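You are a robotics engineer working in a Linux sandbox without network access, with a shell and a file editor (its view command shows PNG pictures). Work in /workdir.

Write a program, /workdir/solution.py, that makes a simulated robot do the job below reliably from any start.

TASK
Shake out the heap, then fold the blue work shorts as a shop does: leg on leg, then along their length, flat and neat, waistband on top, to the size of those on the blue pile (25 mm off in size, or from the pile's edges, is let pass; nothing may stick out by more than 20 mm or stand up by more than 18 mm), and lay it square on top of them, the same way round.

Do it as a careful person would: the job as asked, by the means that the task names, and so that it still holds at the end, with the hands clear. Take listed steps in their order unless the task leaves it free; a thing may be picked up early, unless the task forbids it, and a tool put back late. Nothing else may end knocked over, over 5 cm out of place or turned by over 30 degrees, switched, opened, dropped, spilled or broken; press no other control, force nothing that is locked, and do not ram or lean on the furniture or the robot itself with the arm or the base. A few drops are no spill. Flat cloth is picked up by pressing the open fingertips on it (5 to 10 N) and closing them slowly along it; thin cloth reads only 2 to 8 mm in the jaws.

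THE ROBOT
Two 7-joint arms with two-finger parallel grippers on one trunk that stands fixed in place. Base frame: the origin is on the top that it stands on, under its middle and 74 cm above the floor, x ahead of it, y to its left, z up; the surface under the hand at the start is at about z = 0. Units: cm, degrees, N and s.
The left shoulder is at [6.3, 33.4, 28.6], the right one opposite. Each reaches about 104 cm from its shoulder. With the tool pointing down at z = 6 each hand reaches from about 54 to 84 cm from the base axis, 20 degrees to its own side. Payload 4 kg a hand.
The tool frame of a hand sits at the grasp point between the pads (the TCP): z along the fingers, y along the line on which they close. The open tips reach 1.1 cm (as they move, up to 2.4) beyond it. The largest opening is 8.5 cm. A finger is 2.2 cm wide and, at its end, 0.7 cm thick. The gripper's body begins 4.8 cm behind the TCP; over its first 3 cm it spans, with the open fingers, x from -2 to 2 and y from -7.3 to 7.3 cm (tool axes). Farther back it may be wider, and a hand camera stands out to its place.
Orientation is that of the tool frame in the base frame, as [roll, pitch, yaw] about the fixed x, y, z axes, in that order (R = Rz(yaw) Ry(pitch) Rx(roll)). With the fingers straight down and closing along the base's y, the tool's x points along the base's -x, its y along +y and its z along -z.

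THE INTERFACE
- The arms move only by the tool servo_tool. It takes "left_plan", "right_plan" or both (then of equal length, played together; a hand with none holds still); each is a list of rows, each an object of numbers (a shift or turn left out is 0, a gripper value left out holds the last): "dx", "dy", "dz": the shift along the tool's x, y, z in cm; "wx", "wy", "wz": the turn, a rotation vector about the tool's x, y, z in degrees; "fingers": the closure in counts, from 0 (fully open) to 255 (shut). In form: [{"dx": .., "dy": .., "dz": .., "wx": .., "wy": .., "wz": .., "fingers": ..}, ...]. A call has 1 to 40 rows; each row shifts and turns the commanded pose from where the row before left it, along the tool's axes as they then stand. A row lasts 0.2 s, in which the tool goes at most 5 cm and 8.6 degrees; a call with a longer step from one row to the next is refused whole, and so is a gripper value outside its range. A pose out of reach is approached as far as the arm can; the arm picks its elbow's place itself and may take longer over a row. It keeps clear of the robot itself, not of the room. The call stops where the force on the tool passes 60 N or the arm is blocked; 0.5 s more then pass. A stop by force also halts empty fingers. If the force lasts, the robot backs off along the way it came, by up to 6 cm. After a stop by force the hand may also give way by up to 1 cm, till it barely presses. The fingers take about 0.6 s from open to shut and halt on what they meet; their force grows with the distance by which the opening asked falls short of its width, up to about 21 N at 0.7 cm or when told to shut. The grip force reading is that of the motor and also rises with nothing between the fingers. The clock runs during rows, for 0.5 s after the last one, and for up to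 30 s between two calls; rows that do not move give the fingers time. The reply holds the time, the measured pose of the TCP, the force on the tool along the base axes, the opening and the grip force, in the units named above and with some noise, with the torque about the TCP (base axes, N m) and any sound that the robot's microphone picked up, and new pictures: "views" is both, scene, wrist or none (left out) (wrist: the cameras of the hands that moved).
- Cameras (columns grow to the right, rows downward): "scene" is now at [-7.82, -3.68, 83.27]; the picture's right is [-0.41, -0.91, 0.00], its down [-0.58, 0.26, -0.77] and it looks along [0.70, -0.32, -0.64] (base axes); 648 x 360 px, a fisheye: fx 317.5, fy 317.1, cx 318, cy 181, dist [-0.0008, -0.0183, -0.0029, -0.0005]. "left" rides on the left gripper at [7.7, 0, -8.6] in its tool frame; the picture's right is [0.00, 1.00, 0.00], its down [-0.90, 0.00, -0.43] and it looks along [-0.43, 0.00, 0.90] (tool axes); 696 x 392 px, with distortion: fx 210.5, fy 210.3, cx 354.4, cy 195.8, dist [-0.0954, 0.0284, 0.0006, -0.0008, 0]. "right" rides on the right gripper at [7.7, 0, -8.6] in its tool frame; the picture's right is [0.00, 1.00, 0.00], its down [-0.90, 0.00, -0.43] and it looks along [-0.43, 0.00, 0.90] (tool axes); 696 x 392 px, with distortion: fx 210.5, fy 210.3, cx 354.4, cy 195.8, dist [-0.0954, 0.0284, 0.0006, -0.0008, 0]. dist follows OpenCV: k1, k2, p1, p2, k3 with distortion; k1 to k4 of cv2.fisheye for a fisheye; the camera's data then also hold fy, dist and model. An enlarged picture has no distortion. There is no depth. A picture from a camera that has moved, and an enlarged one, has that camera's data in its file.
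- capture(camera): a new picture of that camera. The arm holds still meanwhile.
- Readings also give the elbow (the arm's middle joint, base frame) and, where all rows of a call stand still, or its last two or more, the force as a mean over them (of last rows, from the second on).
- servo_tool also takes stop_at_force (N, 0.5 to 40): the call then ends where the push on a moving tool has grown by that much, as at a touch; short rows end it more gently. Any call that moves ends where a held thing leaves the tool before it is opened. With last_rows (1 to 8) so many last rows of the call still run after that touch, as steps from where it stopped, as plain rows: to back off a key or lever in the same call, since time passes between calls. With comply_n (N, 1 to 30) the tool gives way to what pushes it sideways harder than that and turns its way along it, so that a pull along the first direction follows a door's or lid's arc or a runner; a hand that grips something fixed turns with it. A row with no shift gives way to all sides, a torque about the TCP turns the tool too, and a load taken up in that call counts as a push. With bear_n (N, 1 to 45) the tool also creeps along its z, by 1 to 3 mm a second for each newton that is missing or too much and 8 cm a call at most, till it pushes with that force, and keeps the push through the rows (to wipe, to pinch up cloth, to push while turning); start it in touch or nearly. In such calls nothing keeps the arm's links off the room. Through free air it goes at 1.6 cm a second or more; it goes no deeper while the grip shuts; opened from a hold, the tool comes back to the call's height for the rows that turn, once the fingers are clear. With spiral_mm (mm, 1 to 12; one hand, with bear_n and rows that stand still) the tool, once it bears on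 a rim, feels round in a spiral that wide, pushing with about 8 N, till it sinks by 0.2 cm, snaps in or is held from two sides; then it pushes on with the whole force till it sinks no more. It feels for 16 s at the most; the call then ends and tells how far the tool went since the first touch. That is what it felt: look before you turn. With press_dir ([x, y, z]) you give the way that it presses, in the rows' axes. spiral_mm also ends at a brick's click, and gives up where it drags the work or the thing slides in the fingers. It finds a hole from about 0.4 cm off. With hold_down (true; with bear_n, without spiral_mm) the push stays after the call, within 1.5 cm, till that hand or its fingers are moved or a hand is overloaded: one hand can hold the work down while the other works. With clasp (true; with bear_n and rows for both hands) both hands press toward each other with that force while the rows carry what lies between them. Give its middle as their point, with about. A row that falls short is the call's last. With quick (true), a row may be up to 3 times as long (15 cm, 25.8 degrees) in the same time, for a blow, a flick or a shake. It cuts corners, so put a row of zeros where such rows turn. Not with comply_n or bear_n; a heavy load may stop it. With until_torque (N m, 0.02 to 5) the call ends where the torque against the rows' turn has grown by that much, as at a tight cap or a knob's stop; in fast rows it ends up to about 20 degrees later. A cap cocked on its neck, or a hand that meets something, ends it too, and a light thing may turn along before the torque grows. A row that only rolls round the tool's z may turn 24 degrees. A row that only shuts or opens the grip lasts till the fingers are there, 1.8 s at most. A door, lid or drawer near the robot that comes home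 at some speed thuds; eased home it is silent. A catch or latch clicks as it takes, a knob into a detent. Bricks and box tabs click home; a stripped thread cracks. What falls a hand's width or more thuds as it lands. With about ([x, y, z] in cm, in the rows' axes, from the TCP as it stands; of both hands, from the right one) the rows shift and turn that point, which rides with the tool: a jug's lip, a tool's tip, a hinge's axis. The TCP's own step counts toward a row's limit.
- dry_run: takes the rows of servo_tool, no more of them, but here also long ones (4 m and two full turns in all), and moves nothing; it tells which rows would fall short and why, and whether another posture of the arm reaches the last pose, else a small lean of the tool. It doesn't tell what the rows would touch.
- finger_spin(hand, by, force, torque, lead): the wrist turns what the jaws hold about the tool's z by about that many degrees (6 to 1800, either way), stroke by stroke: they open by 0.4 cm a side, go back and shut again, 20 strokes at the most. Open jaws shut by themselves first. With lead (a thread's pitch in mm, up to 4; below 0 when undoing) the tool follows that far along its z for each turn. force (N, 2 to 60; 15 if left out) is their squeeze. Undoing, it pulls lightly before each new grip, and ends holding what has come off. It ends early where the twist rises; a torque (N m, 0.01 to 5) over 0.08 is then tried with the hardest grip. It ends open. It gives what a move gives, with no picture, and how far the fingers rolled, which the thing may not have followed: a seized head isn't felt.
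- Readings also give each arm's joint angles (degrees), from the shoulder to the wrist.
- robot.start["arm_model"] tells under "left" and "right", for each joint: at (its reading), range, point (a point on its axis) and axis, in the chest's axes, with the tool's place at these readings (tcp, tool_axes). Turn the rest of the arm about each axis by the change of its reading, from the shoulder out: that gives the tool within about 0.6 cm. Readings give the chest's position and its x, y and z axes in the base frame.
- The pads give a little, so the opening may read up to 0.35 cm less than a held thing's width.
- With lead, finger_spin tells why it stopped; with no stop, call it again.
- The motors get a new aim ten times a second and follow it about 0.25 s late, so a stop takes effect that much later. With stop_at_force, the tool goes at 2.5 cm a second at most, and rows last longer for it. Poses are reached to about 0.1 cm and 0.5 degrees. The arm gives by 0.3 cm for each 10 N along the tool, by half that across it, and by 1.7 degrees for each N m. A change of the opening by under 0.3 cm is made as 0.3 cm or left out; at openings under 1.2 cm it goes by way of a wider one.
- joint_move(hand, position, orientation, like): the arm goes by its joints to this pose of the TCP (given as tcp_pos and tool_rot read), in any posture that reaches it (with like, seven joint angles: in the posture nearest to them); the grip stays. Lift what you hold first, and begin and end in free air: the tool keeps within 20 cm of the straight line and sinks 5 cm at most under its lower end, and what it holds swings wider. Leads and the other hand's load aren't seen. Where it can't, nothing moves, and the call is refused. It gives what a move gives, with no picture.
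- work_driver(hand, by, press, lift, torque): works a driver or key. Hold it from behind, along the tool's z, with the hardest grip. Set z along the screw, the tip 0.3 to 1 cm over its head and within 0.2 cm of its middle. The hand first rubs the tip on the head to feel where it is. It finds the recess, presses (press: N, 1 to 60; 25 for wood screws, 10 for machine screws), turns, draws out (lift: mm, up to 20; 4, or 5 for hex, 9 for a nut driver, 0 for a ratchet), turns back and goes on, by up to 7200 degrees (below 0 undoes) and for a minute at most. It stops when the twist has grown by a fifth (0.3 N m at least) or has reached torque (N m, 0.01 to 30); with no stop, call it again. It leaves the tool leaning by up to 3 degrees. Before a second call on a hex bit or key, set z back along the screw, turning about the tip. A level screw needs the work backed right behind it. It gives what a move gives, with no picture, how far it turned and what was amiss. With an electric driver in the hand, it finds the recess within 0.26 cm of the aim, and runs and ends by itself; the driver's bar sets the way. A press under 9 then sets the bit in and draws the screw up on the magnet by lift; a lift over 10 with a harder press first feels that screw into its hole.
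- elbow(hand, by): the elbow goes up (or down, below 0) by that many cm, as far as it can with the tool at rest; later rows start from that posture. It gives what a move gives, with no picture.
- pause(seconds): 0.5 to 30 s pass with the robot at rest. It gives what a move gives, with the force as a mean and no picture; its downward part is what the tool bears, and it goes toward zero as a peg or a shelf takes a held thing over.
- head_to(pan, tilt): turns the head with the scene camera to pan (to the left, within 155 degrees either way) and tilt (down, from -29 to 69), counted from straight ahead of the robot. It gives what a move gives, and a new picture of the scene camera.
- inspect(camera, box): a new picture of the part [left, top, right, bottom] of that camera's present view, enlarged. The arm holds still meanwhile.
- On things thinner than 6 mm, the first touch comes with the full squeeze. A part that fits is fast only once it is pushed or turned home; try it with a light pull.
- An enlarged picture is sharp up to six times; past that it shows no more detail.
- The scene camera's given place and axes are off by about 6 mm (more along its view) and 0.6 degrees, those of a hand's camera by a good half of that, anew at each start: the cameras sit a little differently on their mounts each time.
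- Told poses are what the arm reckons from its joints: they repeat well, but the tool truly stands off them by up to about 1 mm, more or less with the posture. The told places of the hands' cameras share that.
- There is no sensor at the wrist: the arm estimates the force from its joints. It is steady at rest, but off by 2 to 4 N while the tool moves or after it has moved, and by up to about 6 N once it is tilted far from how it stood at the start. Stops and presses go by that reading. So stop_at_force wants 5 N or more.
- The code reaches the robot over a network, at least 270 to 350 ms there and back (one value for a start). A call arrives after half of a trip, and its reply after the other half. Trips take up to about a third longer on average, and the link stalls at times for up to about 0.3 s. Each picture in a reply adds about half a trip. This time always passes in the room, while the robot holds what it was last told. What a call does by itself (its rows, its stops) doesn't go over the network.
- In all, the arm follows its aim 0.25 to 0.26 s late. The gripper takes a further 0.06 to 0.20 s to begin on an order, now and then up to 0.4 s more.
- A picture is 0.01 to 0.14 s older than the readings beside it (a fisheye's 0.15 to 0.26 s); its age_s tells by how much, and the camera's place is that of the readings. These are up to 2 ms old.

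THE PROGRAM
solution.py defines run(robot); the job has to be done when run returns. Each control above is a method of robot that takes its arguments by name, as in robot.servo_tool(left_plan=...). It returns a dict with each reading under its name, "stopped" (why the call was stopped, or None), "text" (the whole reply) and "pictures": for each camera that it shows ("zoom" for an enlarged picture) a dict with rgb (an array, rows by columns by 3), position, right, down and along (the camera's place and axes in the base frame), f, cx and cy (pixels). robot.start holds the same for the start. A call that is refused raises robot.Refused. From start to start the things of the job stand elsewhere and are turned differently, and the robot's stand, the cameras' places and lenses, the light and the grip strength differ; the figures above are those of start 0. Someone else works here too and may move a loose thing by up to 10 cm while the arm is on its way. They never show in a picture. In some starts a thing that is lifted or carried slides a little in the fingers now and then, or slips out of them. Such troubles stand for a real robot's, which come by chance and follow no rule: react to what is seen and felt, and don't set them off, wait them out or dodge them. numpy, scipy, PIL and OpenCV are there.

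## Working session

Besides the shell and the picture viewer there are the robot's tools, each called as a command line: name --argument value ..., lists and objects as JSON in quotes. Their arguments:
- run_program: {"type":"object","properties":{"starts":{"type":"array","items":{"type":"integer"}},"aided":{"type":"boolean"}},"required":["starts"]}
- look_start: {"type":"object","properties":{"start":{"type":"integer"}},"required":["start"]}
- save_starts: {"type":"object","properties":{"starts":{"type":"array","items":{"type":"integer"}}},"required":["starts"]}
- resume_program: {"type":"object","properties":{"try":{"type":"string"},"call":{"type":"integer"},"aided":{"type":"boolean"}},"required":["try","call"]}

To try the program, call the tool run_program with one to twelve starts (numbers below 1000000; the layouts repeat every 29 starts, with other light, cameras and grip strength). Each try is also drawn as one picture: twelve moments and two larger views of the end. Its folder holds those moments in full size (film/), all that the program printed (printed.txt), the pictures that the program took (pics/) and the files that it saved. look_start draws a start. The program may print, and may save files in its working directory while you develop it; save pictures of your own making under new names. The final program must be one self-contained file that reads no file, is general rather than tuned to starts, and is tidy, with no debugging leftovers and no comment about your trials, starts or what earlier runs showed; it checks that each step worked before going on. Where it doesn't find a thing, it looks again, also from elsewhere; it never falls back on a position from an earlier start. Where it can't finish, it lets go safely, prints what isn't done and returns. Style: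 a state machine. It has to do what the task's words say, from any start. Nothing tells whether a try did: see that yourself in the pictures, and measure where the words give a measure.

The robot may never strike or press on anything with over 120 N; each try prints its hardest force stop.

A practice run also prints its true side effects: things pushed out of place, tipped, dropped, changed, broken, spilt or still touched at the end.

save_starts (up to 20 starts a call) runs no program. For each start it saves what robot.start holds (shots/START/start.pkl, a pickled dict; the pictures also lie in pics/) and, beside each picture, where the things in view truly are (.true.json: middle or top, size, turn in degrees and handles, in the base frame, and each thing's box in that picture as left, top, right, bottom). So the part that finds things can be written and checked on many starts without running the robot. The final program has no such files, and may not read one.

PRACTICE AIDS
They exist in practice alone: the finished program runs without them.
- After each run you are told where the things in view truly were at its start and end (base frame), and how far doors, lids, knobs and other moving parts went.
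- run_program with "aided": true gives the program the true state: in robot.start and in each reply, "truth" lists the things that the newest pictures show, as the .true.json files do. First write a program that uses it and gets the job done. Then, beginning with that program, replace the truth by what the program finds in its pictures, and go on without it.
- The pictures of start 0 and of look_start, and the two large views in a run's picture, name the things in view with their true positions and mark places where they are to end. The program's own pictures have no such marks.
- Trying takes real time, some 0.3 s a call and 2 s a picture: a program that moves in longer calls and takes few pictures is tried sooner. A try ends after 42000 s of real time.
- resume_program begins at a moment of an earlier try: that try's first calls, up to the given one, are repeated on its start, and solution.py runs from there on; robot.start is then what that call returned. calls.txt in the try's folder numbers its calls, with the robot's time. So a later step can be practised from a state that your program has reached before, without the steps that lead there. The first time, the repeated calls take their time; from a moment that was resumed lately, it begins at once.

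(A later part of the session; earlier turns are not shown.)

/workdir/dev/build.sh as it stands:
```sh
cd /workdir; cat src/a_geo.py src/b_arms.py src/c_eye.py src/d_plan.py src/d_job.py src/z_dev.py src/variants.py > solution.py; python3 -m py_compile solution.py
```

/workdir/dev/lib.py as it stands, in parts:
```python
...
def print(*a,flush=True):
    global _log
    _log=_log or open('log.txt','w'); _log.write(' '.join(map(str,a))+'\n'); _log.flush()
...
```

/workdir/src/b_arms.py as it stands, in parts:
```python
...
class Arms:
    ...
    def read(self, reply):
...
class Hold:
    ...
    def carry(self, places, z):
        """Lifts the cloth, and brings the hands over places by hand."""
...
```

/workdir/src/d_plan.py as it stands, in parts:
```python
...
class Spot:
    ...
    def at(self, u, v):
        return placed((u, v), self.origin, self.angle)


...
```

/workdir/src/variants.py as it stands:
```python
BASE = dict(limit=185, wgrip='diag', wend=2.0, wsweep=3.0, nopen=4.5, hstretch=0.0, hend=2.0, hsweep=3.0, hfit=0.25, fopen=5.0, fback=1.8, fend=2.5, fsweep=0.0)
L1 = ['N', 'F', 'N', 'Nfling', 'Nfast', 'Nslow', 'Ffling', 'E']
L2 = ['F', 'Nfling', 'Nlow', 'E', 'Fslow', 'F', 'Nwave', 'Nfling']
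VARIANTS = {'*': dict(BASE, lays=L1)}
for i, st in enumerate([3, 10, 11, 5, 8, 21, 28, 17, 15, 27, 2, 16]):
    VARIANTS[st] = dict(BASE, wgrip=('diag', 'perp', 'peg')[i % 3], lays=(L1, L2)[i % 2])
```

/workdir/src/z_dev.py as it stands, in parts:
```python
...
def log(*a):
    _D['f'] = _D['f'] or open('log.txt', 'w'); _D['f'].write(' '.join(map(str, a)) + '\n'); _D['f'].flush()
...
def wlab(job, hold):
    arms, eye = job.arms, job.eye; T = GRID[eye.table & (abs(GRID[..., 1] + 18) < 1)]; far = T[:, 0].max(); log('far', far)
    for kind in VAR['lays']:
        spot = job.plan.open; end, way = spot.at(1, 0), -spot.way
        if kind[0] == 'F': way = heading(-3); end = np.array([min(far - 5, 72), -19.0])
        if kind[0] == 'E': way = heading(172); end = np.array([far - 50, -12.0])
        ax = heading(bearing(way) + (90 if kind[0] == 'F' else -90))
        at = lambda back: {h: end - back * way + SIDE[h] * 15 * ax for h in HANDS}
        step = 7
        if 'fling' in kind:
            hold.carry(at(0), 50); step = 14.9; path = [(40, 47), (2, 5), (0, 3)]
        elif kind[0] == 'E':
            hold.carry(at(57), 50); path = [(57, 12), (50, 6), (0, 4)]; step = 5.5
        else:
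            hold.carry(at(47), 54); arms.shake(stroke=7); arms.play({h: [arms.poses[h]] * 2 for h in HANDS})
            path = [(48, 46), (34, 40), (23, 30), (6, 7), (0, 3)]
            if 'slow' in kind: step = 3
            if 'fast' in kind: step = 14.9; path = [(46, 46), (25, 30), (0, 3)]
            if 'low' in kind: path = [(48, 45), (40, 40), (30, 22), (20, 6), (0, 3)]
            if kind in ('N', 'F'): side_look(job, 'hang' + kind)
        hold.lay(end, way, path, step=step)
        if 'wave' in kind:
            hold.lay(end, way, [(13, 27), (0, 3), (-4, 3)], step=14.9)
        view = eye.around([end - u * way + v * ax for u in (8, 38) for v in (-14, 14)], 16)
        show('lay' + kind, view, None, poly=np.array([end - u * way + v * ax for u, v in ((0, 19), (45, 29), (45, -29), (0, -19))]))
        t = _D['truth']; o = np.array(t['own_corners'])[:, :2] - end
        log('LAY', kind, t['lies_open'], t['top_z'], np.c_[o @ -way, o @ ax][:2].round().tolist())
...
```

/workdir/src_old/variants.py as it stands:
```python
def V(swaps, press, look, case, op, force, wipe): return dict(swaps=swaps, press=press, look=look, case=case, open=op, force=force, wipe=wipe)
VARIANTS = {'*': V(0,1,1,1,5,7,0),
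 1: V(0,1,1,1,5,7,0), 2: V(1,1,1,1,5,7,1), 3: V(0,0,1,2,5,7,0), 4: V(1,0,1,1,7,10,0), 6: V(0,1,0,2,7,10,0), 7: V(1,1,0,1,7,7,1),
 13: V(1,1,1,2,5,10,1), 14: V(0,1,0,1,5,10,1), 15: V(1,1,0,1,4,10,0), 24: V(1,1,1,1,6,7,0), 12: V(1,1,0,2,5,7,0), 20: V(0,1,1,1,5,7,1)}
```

View /workdir/dev/m.png

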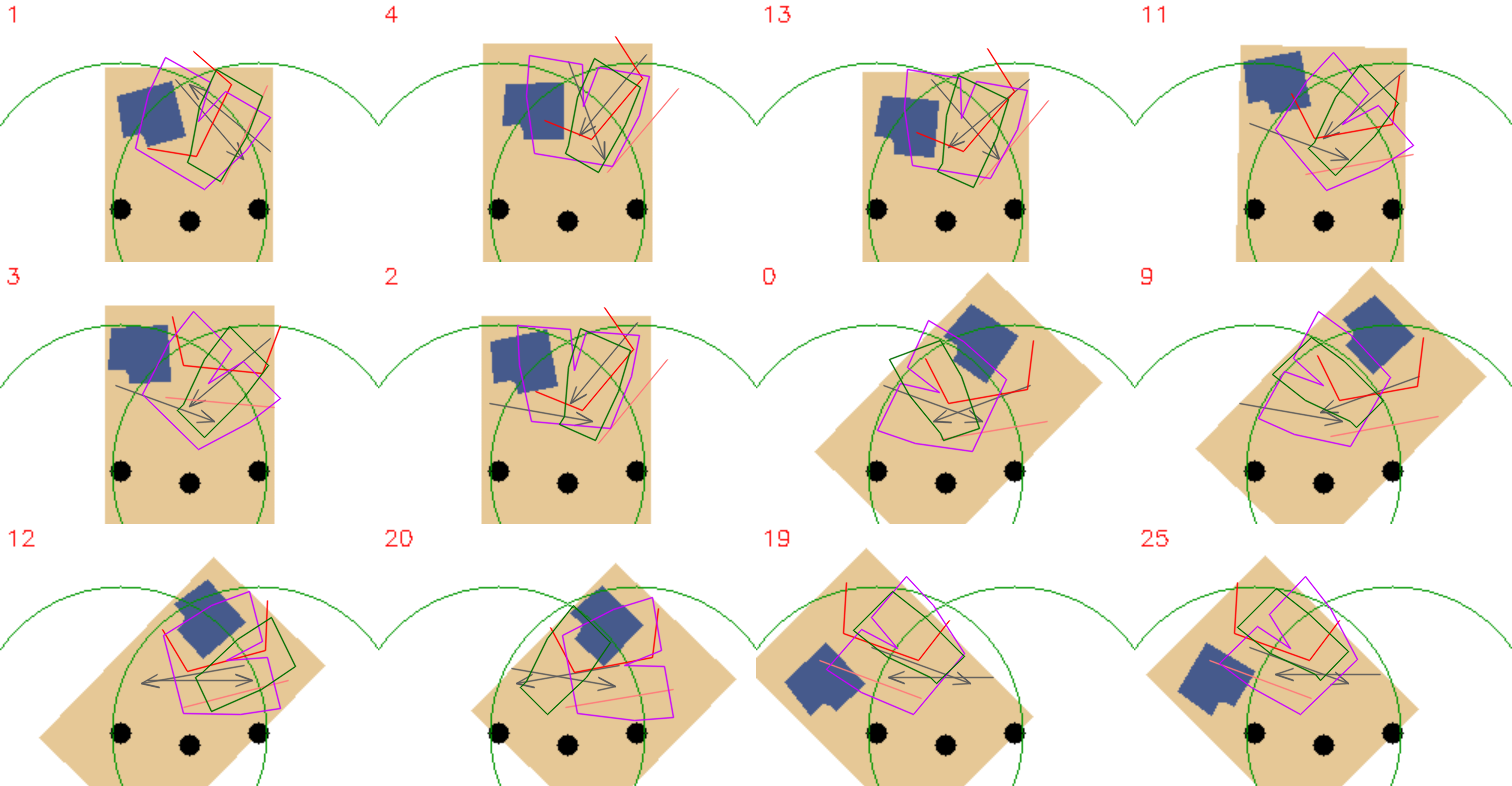

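```bash
cd /workdir; sed -i 's/for i, st in/for _i, _s in/; s/VARIANTS\[st\]/VARIANTS[_s]/; s/\[i % /[_i % /g' src/variants.py; sh dev/build.sh; for s in 3 11 28 17; do echo $s; done | xargs -P 2 -I{} sh -c 'OMP_NUM_THREADS=1 python3 dev/mock.py {} > /tmp/mock{}.txt 2>&1'; for s in 3 11 28 17; do cut -c1-200 /tmp/mock$s.txt; done; grep -E "^(==|span|waist|LAY|pair)" /tmp/mock_start3/log.txt; tail -3 /tmp/mock_start3/log.txt | cut -c1-100
```

```text
3 plan left ([29.0, -12.0], 70.0, 1.2) ([36.0, 0.0], -50.0, 1.6) ([71.0, -16.0], 0.0, 0.0) ([29.0, 9.0], -45.0, 1.6) ([22.0, -8.0], -45.0, 0.5)
  MOCK strain 3.9 gap 14.6 roll 77 ['move', 'carry', 'wlab'] [26. -1. 56.] [ 24. -32.  56.]
  MOCK strain 3.9 gap 17.7 roll 29 ['shake', 'wlab', 'lay_open'] [26. -1. 56.] [ 24. -32.  56.]
  MOCK strain 3.9 gap 17.7 roll 29 ['wlab', 'lay_open', 'run'] [26. -1. 56.] [ 24. -32.  56.]
  MOCK strain 2.2 gap 14.7 roll 33 ['move', 'lay', 'wlab'] [72. -3.  6.] [ 71. -34.   5.]

11 plan left ([29.0, -12.0], 70.0, 1.2) ([36.0, 0.0], -50.0, 1.6) ([65.0, -10.0], 10.0, 0.4) ([29.0, 10.0], -50.0, 1.7) ([22.0, -6.0], -45.0, 0.6)
  MOCK strain 0.0 gap 16.7 roll 139 ['move', 'reach', 'pinch'] [42.  2.  3.] [ 48. -30.   3.]
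  MOCK strain 0.0 gap 16.7 roll 139 ['pinch', 'lay_open', 'run'] [42.  2.  3.] [ 48. -30.   3.]
  MOCK strain 0.0 gap 16.7 roll 139 ['move', 'carry', 'wlab'] [ 71. -14.  55.] [ 47. -37.  56.]
  MOCK strain 4.5 gap 16.5 roll 146 ['move', 'carry', 'wlab'] [26.  1. 56.] [ 24. -33.  56.]
  MOCK strain 4.0 gap 19.3 roll 146 ['shake', 'wlab', 'lay_open'] [26.  1. 56.] [ 24. -33.  56.]
  MOCK strain 4.0 gap 19.3 roll 146 ['wlab', 'lay_open', 'run'] [26.  1. 56.] [ 24. -33.  56.]
  MOCK strain 2.2 gap 16.7 roll 147 ['move', 'lay', 'wlab'] [73. -1.  6.] [ 71. -36.   5.]
  MOCK strain 0.0 gap 17.3 roll 138 ['move', 'lay', 'wlab'] [73. -1.  6.] [ 71. -36.   5.]

28 plan left ([29.0, -12.0], 70.0, 1.2) ([29.0, 18.0], -70.0, 1.7) ([64.0, -8.0], 15.0, 0.8) ([29.0, 9.0], -45.0, 2.4) ([20.0, -12.0], -35.0, 0.5)
  MOCK strain 3.9 gap 14.4 roll 77 ['move', 'carry', 'wlab'] [26. -1. 56.] [ 24. -32.  56.]
  MOCK strain 3.9 gap 17.5 roll 28 ['shake', 'wlab', 'lay_open'] [26. -1. 56.] [ 24. -32.  56.]
  MOCK strain 3.9 gap 17.5 roll 28 ['wlab', 'lay_open', 'run'] [26. -1. 56.] [ 24. -32.  56.]
  MOCK strain 2.2 gap 14.5 roll 33 ['move', 'lay', 'wlab'] [72. -3.  6.] [ 71. -34.   5.]

17 plan left ([29.0, -12.0], 70.0, 1.2) ([38.0, -2.0], -50.0, 1.6) ([66.0, -3.0], 45.0, 0.6) ([29.0, 0.0], -15.0, 3.1) ([20.0, -14.0], -25.0, 0.3)
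  MOCK strain 3.9 gap 10.3 roll 93 ['move', 'carry', 'wlab'] [26. -2. 56.] [ 24. -31.  56.]
  MOCK strain 3.9 gap 20.7 roll 58 ['shake', 'wlab', 'lay_open'] [26. -2. 56.] [ 24. -31.  56.]
  MOCK strain 3.9 gap 20.7 roll 58 ['wlab', 'lay_open', 'run'] [26. -2. 56.] [ 24. -31.  56.]
  MOCK strain 2.2 gap 16.8 roll 59 ['move', 'lay', 'wlab'] [72. -5.  6.] [ 71. -33.   5.]
  MOCK strain 3.9 gap 16.8 roll 58 ['move', 'carry', 'wlab'] [26. -2. 56.] [ 24. -31.  56.]
  MOCK strain 3.9 gap 20.7 roll 58 ['shake', 'wlab', 'lay_open'] [26. -2. 56.] [ 24. -31.  56.]
  MOCK strain 3.9 gap 20.7 roll 58 ['wlab', 'lay_open', 'run'] [26. -2. 56.] [ 24. -31.  56.]
  MOCK strain 2.9 gap 16.8 roll 59 ['move', 'lay', 'wlab'] [72. -5.  6.] [ 71. -33.   5.]
  MOCK strain 3.9 gap 17.3 roll 58 ['move', 'carry', 'wlab'] [26. -2. 56.] [ 24. -31.  56.]
  MOCK strain 3.9 gap 20.7 roll 58 ['shake', 'wlab', 'lay_open'] [26. -2. 56.] [ 24. -31.  56.]
  MOCK strain 3.9 gap 20.7 roll 58 ['wlab', 'lay_open', 'run'] [26. -2. 56.] [ 24. -31.  56.]
  MOCK strain 2.2 gap 16.8 roll 59 ['move', 'lay', 'wlab'] [72. -5.  6.] [ 71. -33.   5.]

== look_round
== take_heap
== take_tail
span 38.7 38.7
== take_tail
span 54.1 48.5
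== lay_pair
waist width 45.5 angle -36
== lay_pair
waist width 37.0 angle 0
== lay_open
LAY N 0 0 [[-15.0, -27.0], [-15.0, -27.0]]
LAY F 0 0 [[73.0, 15.0], [73.0, 15.0]]
LAY N 0 0 [[-15.0, -27.0], [-15.0, -27.0]]
LAY Nfling 0 0 [[-15.0, -27.0], [-15.0, -27.0]]
LAY Nfast 0 0 [[-15.0, -27.0], [-15.0, -27.0]]
LAY Nslow 0 0 [[-15.0, -27.0], [-15.0, -27.0]]
LAY Ffling 0 0 [[73.0, 15.0], [73.0, 15.0]]
LAY E 0 0 [[-35.0, 7.0], [-35.0, 7.0]]
show layE t 163.3 cpu 19 | l [36.1,3.2,4.0,-43.0,0.0,0.0] F[0,0,0] w0.8 J[45,0,0,0,0,0,0] | r [31.9,
   T [[0, 0, 0], [0, 0, 0], [0, 0, 0], [0, 0, 0]] neck [0, 0, 0] top 0 open 0 box [[0, 0], [0, 0], [
LAY E 0 0 [[-35.0, 7.0], [-35.0, 7.0]]
```

```bash
cd /workdir; python3 - <<'E'
s=open('src/z_dev.py').read()
s=s.replace("min(far - 5, 72), -19.0","min(far - 2, 76), -18.0").replace("hold.carry(at(47), 54)","hold.carry(at(46), 53)")
open('src/z_dev.py','w').write(s)
E
sh dev/build.sh; python3 dev/mock.py 3 | cut -c1-200
```

```text
3 plan left ([29.0, -12.0], 70.0, 1.2) ([36.0, 0.0], -50.0, 1.6) ([71.0, -16.0], 0.0, 0.0) ([29.0, 9.0], -45.0, 1.6) ([22.0, -8.0], -45.0, 0.5)
  MOCK strain 1.0 gap 14.6 roll 77 ['move', 'carry', 'wlab'] [31.  0. 55.] [ 29. -31.  55.]
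```

run_program --starts '[3,10,11,5,8,21,28,17,15,27,2,16]' --aided true

```text
start 3: the program ran to its end; ended at 299 s after 105 calls; force stops 0; side effects: work shorts is still touched; picture: runs/035_start3/film.png
truly, at the start (base frame, cm): blue work shorts middle [61.5, -17.7, 3.2], its own corners (two of the hem, then the upper outer ends) [[55.7, -15.4, 0.1], [61.0, -25.2, 0.1], [59.3, -27.5, 2.6], [51.5, -16.5, 0.5]], the middle of its top edge [63.4, -26.1, 4.5], 20% lying open; folded blue work shorts middle [61.6, 25.4, 2.4], turned 93.0 degrees; folded blue work shorts middle [63.5, 25.6, 0.8], turned 90.0 degrees
truly, at the end (base frame, cm): blue work shorts middle [53.4, -15.8, 0.6], its own corners (two of the hem, then the upper outer ends) [[79.8, 7.6, 1.9], [67.4, -41.0, -7.1], [28.3, -28.4, 5.1], [32.9, 4.2, 3.8]], the middle of its top edge [31.8, -11.9, 3.5], 82% lying open; folded blue work shorts middle [61.6, 25.4, 2.4], turned 93.0 degrees; folded blue work shorts middle [63.5, 25.6, 0.8], turned 90.0 degrees

start 10: the program ran to its end; ended at 285 s after 103 calls; force stops 0; side effects: work shorts is still touched; picture: runs/035_start10/film.png
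truly, at the start (base frame, cm): blue work shorts middle [65.9, -17.0, 3.2], its own corners (two of the hem, then the upper outer ends) [[61.5, -12.6, 0.1], [62.3, -23.7, 0.1], [59.9, -25.2, 2.6], [57.3, -11.9, 0.5]], the middle of its top edge [64.2, -25.5, 4.5], 19% lying open; folded blue work shorts middle [58.5, 25.9, 2.4], turned 93.0 degrees; folded blue work shorts middle [60.4, 26.0, 0.8], turned 91.0 degrees
truly, at the end (base frame, cm): blue work shorts middle [45.0, -3.0, 1.4], its own corners (two of the hem, then the upper outer ends) [[50.2, -33.5, 1.7], [75.3, 4.1, 2.4], [35.2, 22.0, 2.6], [18.4, -2.5, 3.2]], the middle of its top edge [26.2, 10.0, 0.5], 75% lying open; folded blue work shorts middle [58.5, 25.9, 2.4], turned 93.0 degrees; folded blue work shorts middle [60.4, 26.0, 0.8], turned 91.0 degrees

start 11: the program ran to its end; ended at 224 s after 78 calls; force stops 0; side effects: work shorts is still touched; picture: runs/035_start11/film.png
truly, at the start (base frame, cm): blue work shorts middle [67.5, -16.7, 3.2], its own corners (two of the hem, then the upper outer ends) [[62.5, -12.9, 0.1], [64.8, -23.8, 0.1], [62.6, -25.5, 2.6], [58.2, -12.7, 0.5]], the middle of its top edge [66.9, -25.2, 4.5], 19% lying open
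truly, at the end (base frame, cm): blue work shorts middle [47.3, -10.8, 1.2], its own corners (two of the hem, then the upper outer ends) [[79.3, -10.6, 2.2], [43.0, -43.1, -3.2], [24.3, -11.7, 3.9], [48.2, 15.8, 3.3]], the middle of its top edge [35.8, 2.6, 3.2], 75% lying open; folded blue work shorts middle [65.7, 24.1, 2.4], turned 102.0 degrees; folded blue work shorts middle [67.4, 23.9, 0.8], turned 99.0 degrees

start 5: the program ran to its end; ended at 215 s after 75 calls; force stops 0; side effects: work shorts is still touched; picture: runs/035_start5/film.png
truly, at the start (base frame, cm): blue work shorts middle [69.7, -20.3, 3.2], its own corners (two of the hem, then the upper outer ends) [[65.5, -15.7, 0.1], [65.7, -26.8, 0.1], [63.2, -28.1, 2.6], [61.3, -14.7, 0.5]], the middle of its top edge [67.5, -28.7, 4.5], 20% lying open; folded blue work shorts middle [62.6, 22.6, 2.4], turned 81.0 degrees; folded blue work shorts middle [64.2, 21.6, 0.8], turned 78.0 degrees
truly, at the end (base frame, cm): blue work shorts middle [46.0, -0.3, 1.5], its own corners (two of the hem, then the upper outer ends) [[58.7, -21.3, 0.2], [75.4, 5.3, 1.7], [33.0, 24.9, 3.6], [18.2, -5.8, 4.1]], the middle of its top edge [25.3, 9.6, 0.2], 74% lying open; folded blue work shorts middle [62.6, 22.6, 2.4], turned 81.0 degrees; folded blue work shorts middle [64.2, 21.6, 0.8], turned 78.0 degrees

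start 8: the program ran to its end; ended at 199 s after 63 calls; force stops 0; side effects: work shorts is still touched; picture: runs/035_start8/film.png
truly, at the start (base frame, cm): blue work shorts middle [65.6, -18.4, 3.2], its own corners (two of the hem, then the upper outer ends) [[61.4, -13.8, 0.1], [61.6, -24.9, 0.1], [59.1, -26.2, 2.6], [57.2, -12.8, 0.5]], the middle of its top edge [63.4, -26.8, 4.5], 19% lying open; folded blue work shorts middle [63.3, 21.0, 2.4], turned 104.0 degrees; folded blue work shorts middle [65.1, 20.7, 0.8], turned 101.0 degrees
truly, at the end (base frame, cm): blue work shorts middle [72.2, -25.2, 3.0], its own corners (two of the hem, then the upper outer ends) [[76.2, -30.4, 0.2], [57.2, -2.0, 12.9], [60.7, -32.0, 0.7], [79.1, -39.1, 1.7]], the middle of its top edge [75.8, -34.7, 2.5], 29% lying open; folded blue work shorts middle [63.3, 21.0, 2.4], turned 104.0 degrees; folded blue work shorts middle [65.1, 20.7, 0.8], turned 101.0 degrees

start 21: the program ran to its end; ended at 189 s after 62 calls; force stops 0; side effects: work shorts is still touched; picture: runs/035_start21/film.png
truly, at the start (base frame, cm): blue work shorts middle [70.0, -16.9, 3.2], its own corners (two of the hem, then the upper outer ends) [[64.6, -13.7, 0.1], [68.1, -24.3, 0.1], [66.1, -26.3, 2.6], [60.3, -14.0, 0.5]], the middle of its top edge [70.3, -25.5, 4.5], 20% lying open; folded blue work shorts middle [62.8, 21.6, 2.4], turned 86.0 degrees; folded blue work shorts middle [64.7, 21.1, 0.8], turned 83.0 degrees
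truly, at the end (base frame, cm): blue work shorts middle [63.1, -8.5, 3.7], its own corners (two of the hem, then the upper outer ends) [[51.8, 10.2, 4.5], [80.2, -33.9, 14.5], [68.4, -17.3, 0.1], [41.3, 6.1, 1.4]], the middle of its top edge [53.2, -6.5, 0.1], 39% lying open; folded blue work shorts middle [62.8, 21.6, 2.4], turned 86.0 degrees; folded blue work shorts middle [64.7, 21.1, 0.8], turned 83.0 degrees

start 28: the program ran to its end; ended at 192 s after 65 calls; force stops 0; side effects: work shorts is still touched; picture: runs/035_start28/film.png
truly, at the start (base frame, cm): blue work shorts middle [63.5, -17.2, 3.2], its own corners (two of the hem, then the upper outer ends) [[58.4, -13.7, 0.1], [61.2, -24.4, 0.1], [59.1, -26.3, 2.6], [54.1, -13.7, 0.5]], the middle of its top edge [63.4, -25.8, 4.5], 20% lying open; folded blue work shorts middle [64.9, 20.2, 2.4], turned 98.0 degrees
truly, at the end (base frame, cm): blue work shorts middle [47.4, -7.3, 1.8], its own corners (two of the hem, then the upper outer ends) [[44.7, -40.1, 2.4], [73.0, -10.8, 0.2], [44.0, 19.6, 3.8], [23.5, -8.1, 9.0]], the middle of its top edge [33.4, 4.7, 4.4], 69% lying open; folded blue work shorts middle [64.9, 20.2, 2.4], turned 98.0 degrees; folded blue work shorts middle [66.7, 20.1, 0.8], turned 95.0 degrees

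start 17: the program ran to its end; ended at 204 s after 59 calls; force stops 0; side effects: work shorts is still touched; picture: runs/035_start17/film.png
truly, at the start (base frame, cm): blue work shorts middle [62.5, -18.9, 3.2], its own corners (two of the hem, then the upper outer ends) [[57.4, -15.2, 0.1], [59.9, -26.0, 0.1], [57.7, -27.8, 2.6], [53.1, -15.0, 0.5]], the middle of its top edge [62.0, -27.5, 4.5], 19% lying open; folded blue work shorts middle [62.2, 20.4, 2.4], turned 91.0 degrees; folded blue work shorts middle [64.2, 20.7, 0.8], turned 88.0 degrees
truly, at the end (base frame, cm): blue work shorts middle [42.9, 33.8, 2.4], its own corners (two of the hem, then the upper outer ends) [[36.2, 17.6, 10.4], [41.2, 35.9, -11.2], [50.1, 29.5, 3.9], [46.4, 28.0, 2.7]], the middle of its top edge [41.3, 26.0, 6.2], 21% lying open; folded blue work shorts middle [62.2, 20.4, 2.4], turned 91.0 degrees; folded blue work shorts middle [64.2, 20.7, 0.8], turned 88.0 degrees

start 15: the program ran to its end; ended at 228 s after 73 calls; force stops 0; side effects: work shorts is still touched; picture: runs/035_start15/film.png
truly, at the start (base frame, cm): blue work shorts middle [61.5, -17.3, 3.2], its own corners (two of the hem, then the upper outer ends) [[55.8, -14.7, 0.1], [60.4, -24.9, 0.1], [58.6, -27.1, 2.6], [51.6, -15.5, 0.5]], the middle of its top edge [62.8, -25.8, 4.5], 19% lying open; folded blue work shorts middle [60.7, 22.0, 2.4], turned 77.0 degrees; folded blue work shorts middle [61.9, 20.7, 0.8], turned 74.0 degrees
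truly, at the end (base frame, cm): blue work shorts middle [49.0, -3.0, 2.2], its own corners (two of the hem, then the upper outer ends) [[64.7, -36.6, 1.4], [77.7, 18.6, 1.1], [33.0, 20.3, 3.9], [28.7, -15.5, 11.8]], the middle of its top edge [29.6, 2.7, 6.9], 86% lying open; folded blue work shorts middle [60.7, 22.0, 2.4], turned 77.0 degrees; folded blue work shorts middle [61.9, 20.7, 0.8], turned 74.0 degrees

start 27: the program ran to its end; ended at 194 s after 63 calls; force stops 0; side effects: work shorts is still touched; picture: runs/035_start27/film.png
truly, at the start (base frame, cm): blue work shorts middle [66.6, -19.9, 3.2], its own corners (two of the hem, then the upper outer ends) [[63.7, -14.3, 0.1], [61.2, -25.2, 0.1], [58.4, -25.9, 2.6], [59.8, -12.4, 0.5]], the middle of its top edge [62.5, -27.4, 4.5], 19% lying open; folded blue work shorts middle [58.8, 22.0, 2.4], turned 80.0 degrees; folded blue work shorts middle [60.3, 20.9, 0.8], turned 77.0 degrees
truly, at the end (base frame, cm): blue work shorts middle [71.4, -28.0, 9.1], its own corners (two of the hem, then the upper outer ends) [[61.5, -13.4, 1.1], [73.1, -40.5, 38.9], [72.8, -38.1, 0.8], [56.3, -17.5, 0.1]], the middle of its top edge [61.9, -31.0, 0.3], 22% lying open; folded blue work shorts middle [60.3, 20.9, 0.8], turned 77.0 degrees; folded blue work shorts middle [58.8, 22.0, 2.4], turned 80.0 degrees

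start 2: the program ran to its end; ended at 221 s after 75 calls; force stops 0; side effects: work shorts is still touched; picture: runs/035_start2/film.png
truly, at the start (base frame, cm): blue work shorts middle [60.0, -19.2, 3.2], its own corners (two of the hem, then the upper outer ends) [[54.3, -16.6, 0.1], [58.9, -26.7, 0.1], [57.1, -28.9, 2.6], [50.1, -17.3, 0.5]], the middle of its top edge [61.2, -27.7, 4.5], 19% lying open; folded blue work shorts middle [57.2, 22.9, 2.4], turned 102.0 degrees; folded blue work shorts middle [58.9, 22.6, 0.8], turned 100.0 degrees
truly, at the end (base frame, cm): blue work shorts middle [42.2, -12.9, 1.2], its own corners (two of the hem, then the upper outer ends) [[66.3, 4.4, 1.5], [62.8, -40.7, 0.3], [28.0, -28.0, 2.2], [29.8, 4.3, 2.7]], the middle of its top edge [28.4, -10.9, 0.1], 71% lying open; folded blue work shorts middle [57.2, 22.9, 2.4], turned 103.0 degrees; folded blue work shorts middle [58.9, 22.6, 0.8], turned 100.0 degrees

start 16: the program ran to its end; ended at 224 s after 73 calls; force stops 0; side effects: work shorts is still touched; picture: runs/035_start16/film.png
truly, at the start (base frame, cm): blue work shorts middle [66.1, -17.6, 3.2], its own corners (two of the hem, then the upper outer ends) [[61.2, -13.7, 0.1], [63.3, -24.7, 0.1], [61.0, -26.4, 2.6], [57.0, -13.4, 0.5]], the middle of its top edge [65.3, -26.2, 4.5], 20% lying open; folded blue work shorts middle [56.6, 23.0, 2.4], turned 95.0 degrees; folded blue work shorts middle [58.5, 23.1, 0.8], turned 92.0 degrees
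truly, at the end (base frame, cm): blue work shorts middle [48.1, -1.9, 1.7], its own corners (two of the hem, then the upper outer ends) [[73.3, 21.9, 2.8], [66.6, -32.0, 1.7], [30.3, -19.3, 5.1], [28.5, 18.4, 2.1]], the middle of its top edge [28.1, -0.7, 2.0], 84% lying open; folded blue work shorts middle [56.6, 23.0, 2.4], turned 95.0 degrees; folded blue work shorts middle [58.5, 23.1, 0.8], turned 92.0 degrees
```

```bash
cd /workdir; cat > dev/brief.py <<'E'
"""Compact log: states, grips against the true corners."""
import sys,re,glob,json,numpy as np
N=['H0','H1','W0','W1']
for d in sorted(glob.glob(f'/workdir/runs/{sys.argv[1]}_start*'),key=lambda d:int(d.split('start')[-1])):
    if len(sys.argv)>2 and d.split('start')[-1] not in sys.argv[2:]: continue
    L=open(d+'/log.txt').read().split('\n'); out=[]
    for i,l in enumerate(L):
        if l.startswith(('hang L','show pair','show apex','whang','hhang','fhang','show open','show halved')):
            t=re.search(r' t ([\d.]+)',l).group(1); s=l.split(' t ')[0].replace('show ','').replace('hang L ','L')+'@'+t.split('.')[0]
            if L[i+1].startswith('   T'):
                C=np.array(json.loads(L[i+1][5:].split(' neck')[0]))
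                for h,p,w in re.findall(r'\| ([lr]) (\[[^]]*\]) F\S+ w([\d.]+)',l):
                    if float(w)<2: p=np.array(json.loads(p))[:3]; k=np.linalg.norm(C-p,axis=1); s+=f' {h}:{N[k.argmin()]}+{k.min():.0f}/{w}'
                if l.startswith('hang'): s+=' trueL%.0f'%(79-min(C[:2,2].min()-3,C[2:,2].min()))
                if l.startswith(('show open','show halved')): s+=' open'+re.search(r'open ([\d.]+)',L[i+1]).group(1)+' top'+re.search(r'top ([\d.]+)',L[i+1]).group(1)
            out.append(s)
        elif l.startswith('span'): out[-1]+=' s'+l.split()[1]
        elif l.startswith(('SETBACK','SHORT')): out.append(l[:75])
        elif l.startswith(('LAY','FINAL','pair ','Trace','GIVE','NOTE')): out.append(l.replace('.0,',',').replace('.0]',']').replace(', ',','))
    print('##',d.split('start')[-1],' | '.join(out))
E
python3 dev/brief.py 035
```

```text
## 2 L66.1@58 r:W0+12/0.51 trueL62 s45.2 | L64.1@85 l:H0+2/0.51 trueL58 s51.5 | pair@115 l:H0+3/0.49 r:H1+4/0.43 | LAY N 0.56 8.0 [[25,21],[23,-20]] | LAY F 0.45 7.5 [[18,22],[21,-22]] | LAY N 0.62 8.1 [[25,21],[25,-22]] | LAY Nfling 0.62 9.1 [[29,21],[25,-22]] | LAY Nfast 0.68 7.6 [[32,22],[32,-22]] | LAY Nslow 0.74 6.4 [[34,26],[35,-21]] | LAY Ffling 0.56 5.6 [[20,19],[30,-21]] | LAY E 0.71 6.2 [[35,22],[38,-24]]
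## 3 L48.0@51 l:W1+3/0.81 trueL52 s42.4 | L66.5@75 r:H1+1/0.52 trueL64 s49.8 | apex@100 l:H0+4/0.48 r:H1+2/0.48 | pair 16.36657627551885 [ 68.  -10.5] 20.0 0.0003972639525990032 | apex@110 l:H0+4/0.48 r:H1+2/0.48 | apex@131 l:W1+11/0.7 r:H1+2/0.59 | apex@156 l:H0+4/0.37 r:H1+2/0.48 | L71.1@169 l:H0+4/0.33 trueL69 s61.5 | pair@195 l:H0+4/0.33 r:H1+1/0.48 | LAY N 0.79 5.5 [[44,24],[40,-24]] | LAY F 0.74 5.5 [[36,21],[37,-25]] | LAY N 0.8 5.4 [[44,24],[41,-23]] | LAY Nfling 0.76 6.2 [[44,23],[38,-23]] | LAY Nfast 0.77 5.2 [[44,26],[36,-24]] | LAY Nslow 0.79 5.2 [[43,27],[36,-25]] | LAY Ffling 0.74 5.2 [[33,16],[37,-24]] | LAY E 0.83 6.4 [[44,26],[38,-25]]
## 5 L52.8@53 r:W1+8/0.6 trueL60 s43.8 | L63.4@79 l:H1+7/0.36 trueL63 s48.5 | pair@106 l:H1+7/0.36 r:H0+1/0.44 | LAY F 0.77 5.3 [[38,-24],[38,27]] | LAY Nfling 0.69 7.6 [[37,-23],[41,20]] | LAY Nlow 0.74 6.0 [[37,-24],[43,28]] | LAY E 0.8 6.5 [[39,-25],[45,24]] | LAY Fslow 0.63 5.0 [[38,-16],[40,21]] | LAY F 0.61 5.0 [[40,-15],[40,19]] | LAY Nwave 0.75 5.7 [[38,-16],[41,19]] | LAY Nfling 0.74 5.5 [[41,-14],[45,18]]
## 8 L52.1@53 r:W1+8/0.55 trueL60 s41.5 | L54.5@85 l:H1+4/0.64 trueL60 s44.8 | apex@112 l:H1+3/0.64 r:W1+1/0.64 | apex@138 l:H1+3/0.61 r:H0+9/0.29 | apex@157 l:H1+4/0.64 r:W1+3/0.64 | pair 8.81129474631929 [ 65.  -19.5] -50.0 1.7589624480328905 | apex@168 l:H1+4/0.64 r:W1+3/0.61 | L47.0@181 r:W1+3/0.49 trueL52 s39.7
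## 10 L47.2@52 l:W1+2/0.77 trueL52 s42.4 | L69.9@76 r:H1+3/0.38 trueL65 s52.0 | apex@99 l:H0+7/0.73 r:H1+3/0.38 | SHORT 1.3 time: 112.3 | left_tcp_pos: [40.03, 4.81, 57.87] | left_tool_rot: | SETBACK a move was stopped: stopped in row 12 (right hand): the arm was blo | L67.4@133 l:W0+3/0.28 trueL64 s46.2 | L63.9@158 r:H0+1/0.66 trueL63 s43.1 | pair@184 l:H1+3/0.53 r:H0+1/0.66 | LAY F 0.68 6.1 [[32,-21],[35,21]] | LAY Nfling 0.75 6.0 [[38,-19],[40,21]] | LAY Nlow 0.83 6.1 [[42,-23],[44,23]] | LAY E 0.86 7.3 [[40,-25],[44,26]] | LAY Fslow 0.78 6.2 [[34,-24],[38,22]] | LAY F 0.77 6.0 [[34,-23],[37,22]] | LAY Nwave 0.84 6.1 [[38,-22],[40,24]] | LAY Nfling 0.75 6.1 [[42,-22],[41,23]]
## 11 L64.3@50 r:W0+10/0.57 trueL61 s44.3 | L65.1@83 l:H0+2/0.63 trueL63 s49.4 | apex@111 l:H0+2/0.6 r:W0+3/0.33 | pair@134 l:H0+3/0.48 r:H1+2/0.39 | LAY N 0.86 5.1 [[41,27],[43,-26]] | LAY F 0.78 5.0 [[36,25],[41,-25]] | LAY N 0.83 5.1 [[42,26],[43,-27]] | LAY Nfling 0.69 6.2 [[37,23],[38,-23]] | LAY Nfast 0.84 5.3 [[40,28],[43,-26]] | SHORT 13.3 time: 220.6 | left_tcp_pos: [49.55, 11.34, 7.12] | left_tool_rot | SHORT 13.4 time: 221.8 | left_tcp_pos: [48.66, 12.46, 6.96] | left_tool_rot | SHORT 13.3 time: 222.9 | left_tcp_pos: [48.19, 13.14, 6.72] | left_tool_rot | SHORT 13.2 time: 223.9 | left_tcp_pos: [47.97, 13.44, 6.68] | left_tool_rot | SETBACK an arm can't get where it should
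## 15 L48.2@59 r:W1+6/0.48 trueL58 s48.2 | L65.5@88 l:H1+4/0.37 trueL66 s52.1 | apex@122 l:H1+3/0.37 r:W1+8/0.48 | pair@148 l:H1+3/0.37 r:H0+2/0.33 | LAY N 0.89 5.5 [[43,-29],[44,26]] | LAY F 0.8 5.6 [[41,-24],[42,28]] | LAY N 0.9 5.4 [[42,-29],[44,26]] | LAY Nfling 0.87 6.2 [[42,-28],[34,25]] | SHORT 10.8 time: 224.6 | left_tcp_pos: [32.54, 18.24, 5.62] | left_tool_rot | SHORT 10.5 time: 225.6 | left_tcp_pos: [32.69, 18.44, 5.43] | left_tool_rot | SHORT 10.3 time: 226.6 | left_tcp_pos: [32.63, 18.49, 5.45] | left_tool_rot | SHORT 10.1 time: 227.6 | left_tcp_pos: [32.71, 18.51, 5.55] | left_tool_rot | SETBACK an arm can't get where it should
## 16 L63.7@56 r:W0+11/0.59 trueL61 s43.9 | L57.3@83 l:H0+3/0.73 trueL60 s54.5 | pair@113 l:H0+3/0.73 r:H1+5/0.53 | LAY F 0.81 5.2 [[39,24],[42,-25]] | LAY Nfling 0.84 5.3 [[42,26],[38,-29]] | LAY Nlow 0.89 5.2 [[43,26],[42,-29]] | LAY E 0.85 6.3 [[42,26],[40,-25]] | LAY Fslow 0.78 5.1 [[38,22],[40,-25]] | LAY F 0.8 5.0 [[40,24],[40,-25]] | SHORT 4.8 time: 220.8 | left_tcp_pos: [32.92, 16.13, 7.47] | left_tool_rot: | SHORT 4.7 time: 221.8 | left_tcp_pos: [29.96, 16.05, 5.53] | left_tool_rot: | SHORT 4.6 time: 222.9 | left_tcp_pos: [29.86, 16.03, 5.52] | left_tool_rot: | SHORT 4.5 time: 223.9 | left_tcp_pos: [29.87, 16.04, 5.53] | left_tool_rot: | SETBACK an arm can't get where it should
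## 17 L42.9@55 l:W1+2/0.91 trueL49 s42.0 | L49.1@81 r:H1+5/0.8 trueL55 s40.0 | L53.0@115 l:H0+2/0.35 trueL65 s55.7 | apex@147 l:W1+2/0.32 r:H1+2/0.4 | SETBACK a move was stopped: stopped in row 15 (right hand): the arm was blo | SHORT 1.5 time: 179.6 | left_tcp_pos: [28.1, -10.06, 80.18] | left_tool_rot | L71.0@185 l:W0+3/0.48 trueL68 s46.6
## 21 L46.6@51 l:W1+2/0.81 trueL51 s39.1 | L51.5@78 r:H1+7/0.68 trueL54 s36.1 | L43.9@102 l:W1+3/0.99 trueL57 s52.4 | apex@129 l:W1+3/0.87 r:H1+2/0.4 | pair 11.313708498984761 [ 69.5 -12. ] 30.0 0.23023303918682808 | apex@141 l:W1+3/0.84 r:H1+2/0.4 | apex@165 l:W0+4/0.56 r:H1+2/0.4 | apex@188 l:H0+10/0.4 r:H1+2/0.37 | pair 16.58364779650319 [69.5 -9. ] 30.0 0.162748213337295
## 27 L48.2@52 l:W1+4/0.52 trueL58 s43.4 | L64.5@77 r:H1+3/0.4 trueL66 s48.2 | apex@104 l:H0+1/0.64 r:H1+3/0.4 | pair 10.583802883137317 [ 69.5 -13.5] 30.0 0.3139629917606044 | apex@117 l:H0+0/0.64 r:H1+3/0.4 | L48.5@129 l:H0+1/0.6 trueL63 s58.5 | apex@153 l:H0+1/0.48 r:H1+2/0.4 | pair 9.36121593216773 [ 69.5 -13.5] 30.0 0.2190369027122187 | apex@166 l:H0+2/0.48 r:H1+2/0.4 | L65.4@180 r:H1+2/0.4 trueL66 s51.9
## 28 L51.0@57 r:W1+8/0.57 trueL60 s48.4 | L65.1@91 l:H1+4/0.27 trueL69 s53.2 | apex@117 l:H1+4/0.27 r:W1+5/0.57 | pair@138 l:H1+4/0.27 r:H0+3/0.45 | LAY N 0.71 5.2 [[40,-24],[38,20]] | LAY F 0.7 5.4 [[37,-25],[40,18]] | SHORT 8.4 time: 188.2 | left_tcp_pos: [47.95, 13.61, 9.4] | left_tool_rot:  | SHORT 8.4 time: 189.2 | left_tcp_pos: [45.73, 15.45, 7.44] | left_tool_rot: | SHORT 8.3 time: 190.3 | left_tcp_pos: [44.48, 16.47, 6.49] | left_tool_rot: | SHORT 8.3 time: 191.5 | left_tcp_pos: [44.0, 17.02, 5.87] | left_tool_rot:  | SETBACK an arm can't get where it should
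```

```bash
cd /workdir; ls; ls src dev; wc -l src/*; ls runs | tail -30
```

```text
__pycache__
dev
exp
pics
runs
shots
solution.py
src
src_old
start0
dev:
__pycache__
brief.py
build.sh
c.py
cam.py
chk.py
e1.py
e2.py
e3.py
e4.py
e5.py
grid.py
k.py
lay.py
lib.py
lib0.py
list.py
m.png
mock.py
mont.py
piles.pkl
plan.py
scenes0.png
scenes1.png
scenes2.png
see.py
t2.py
t3.py
t4.py
t5.py
t6.py
t7.py
t8.py
t9.py
tables.pkl
td.png
td.py
tv.py

src:
a_geo.py
b_arms.py
c_eye.py
d_job.py
d_plan.py
variants.py
z_dev.py
  310 src/a_geo.py
  348 src/b_arms.py
  205 src/c_eye.py
  307 src/d_job.py
  145 src/d_plan.py
    6 src/variants.py
   80 src/z_dev.py
 1401 total
028_start2
029_start2
030_start2
031_start20
032_start0
032_start11
032_start14
032_start15
032_start17
032_start2
032_start22
032_start25
032_start3
032_start4
032_start6
032_start7
033_start2
034_start3
035_start10
035_start11
035_start15
035_start16
035_start17
035_start2
035_start21
035_start27
035_start28
035_start3
035_start5
035_start8
```

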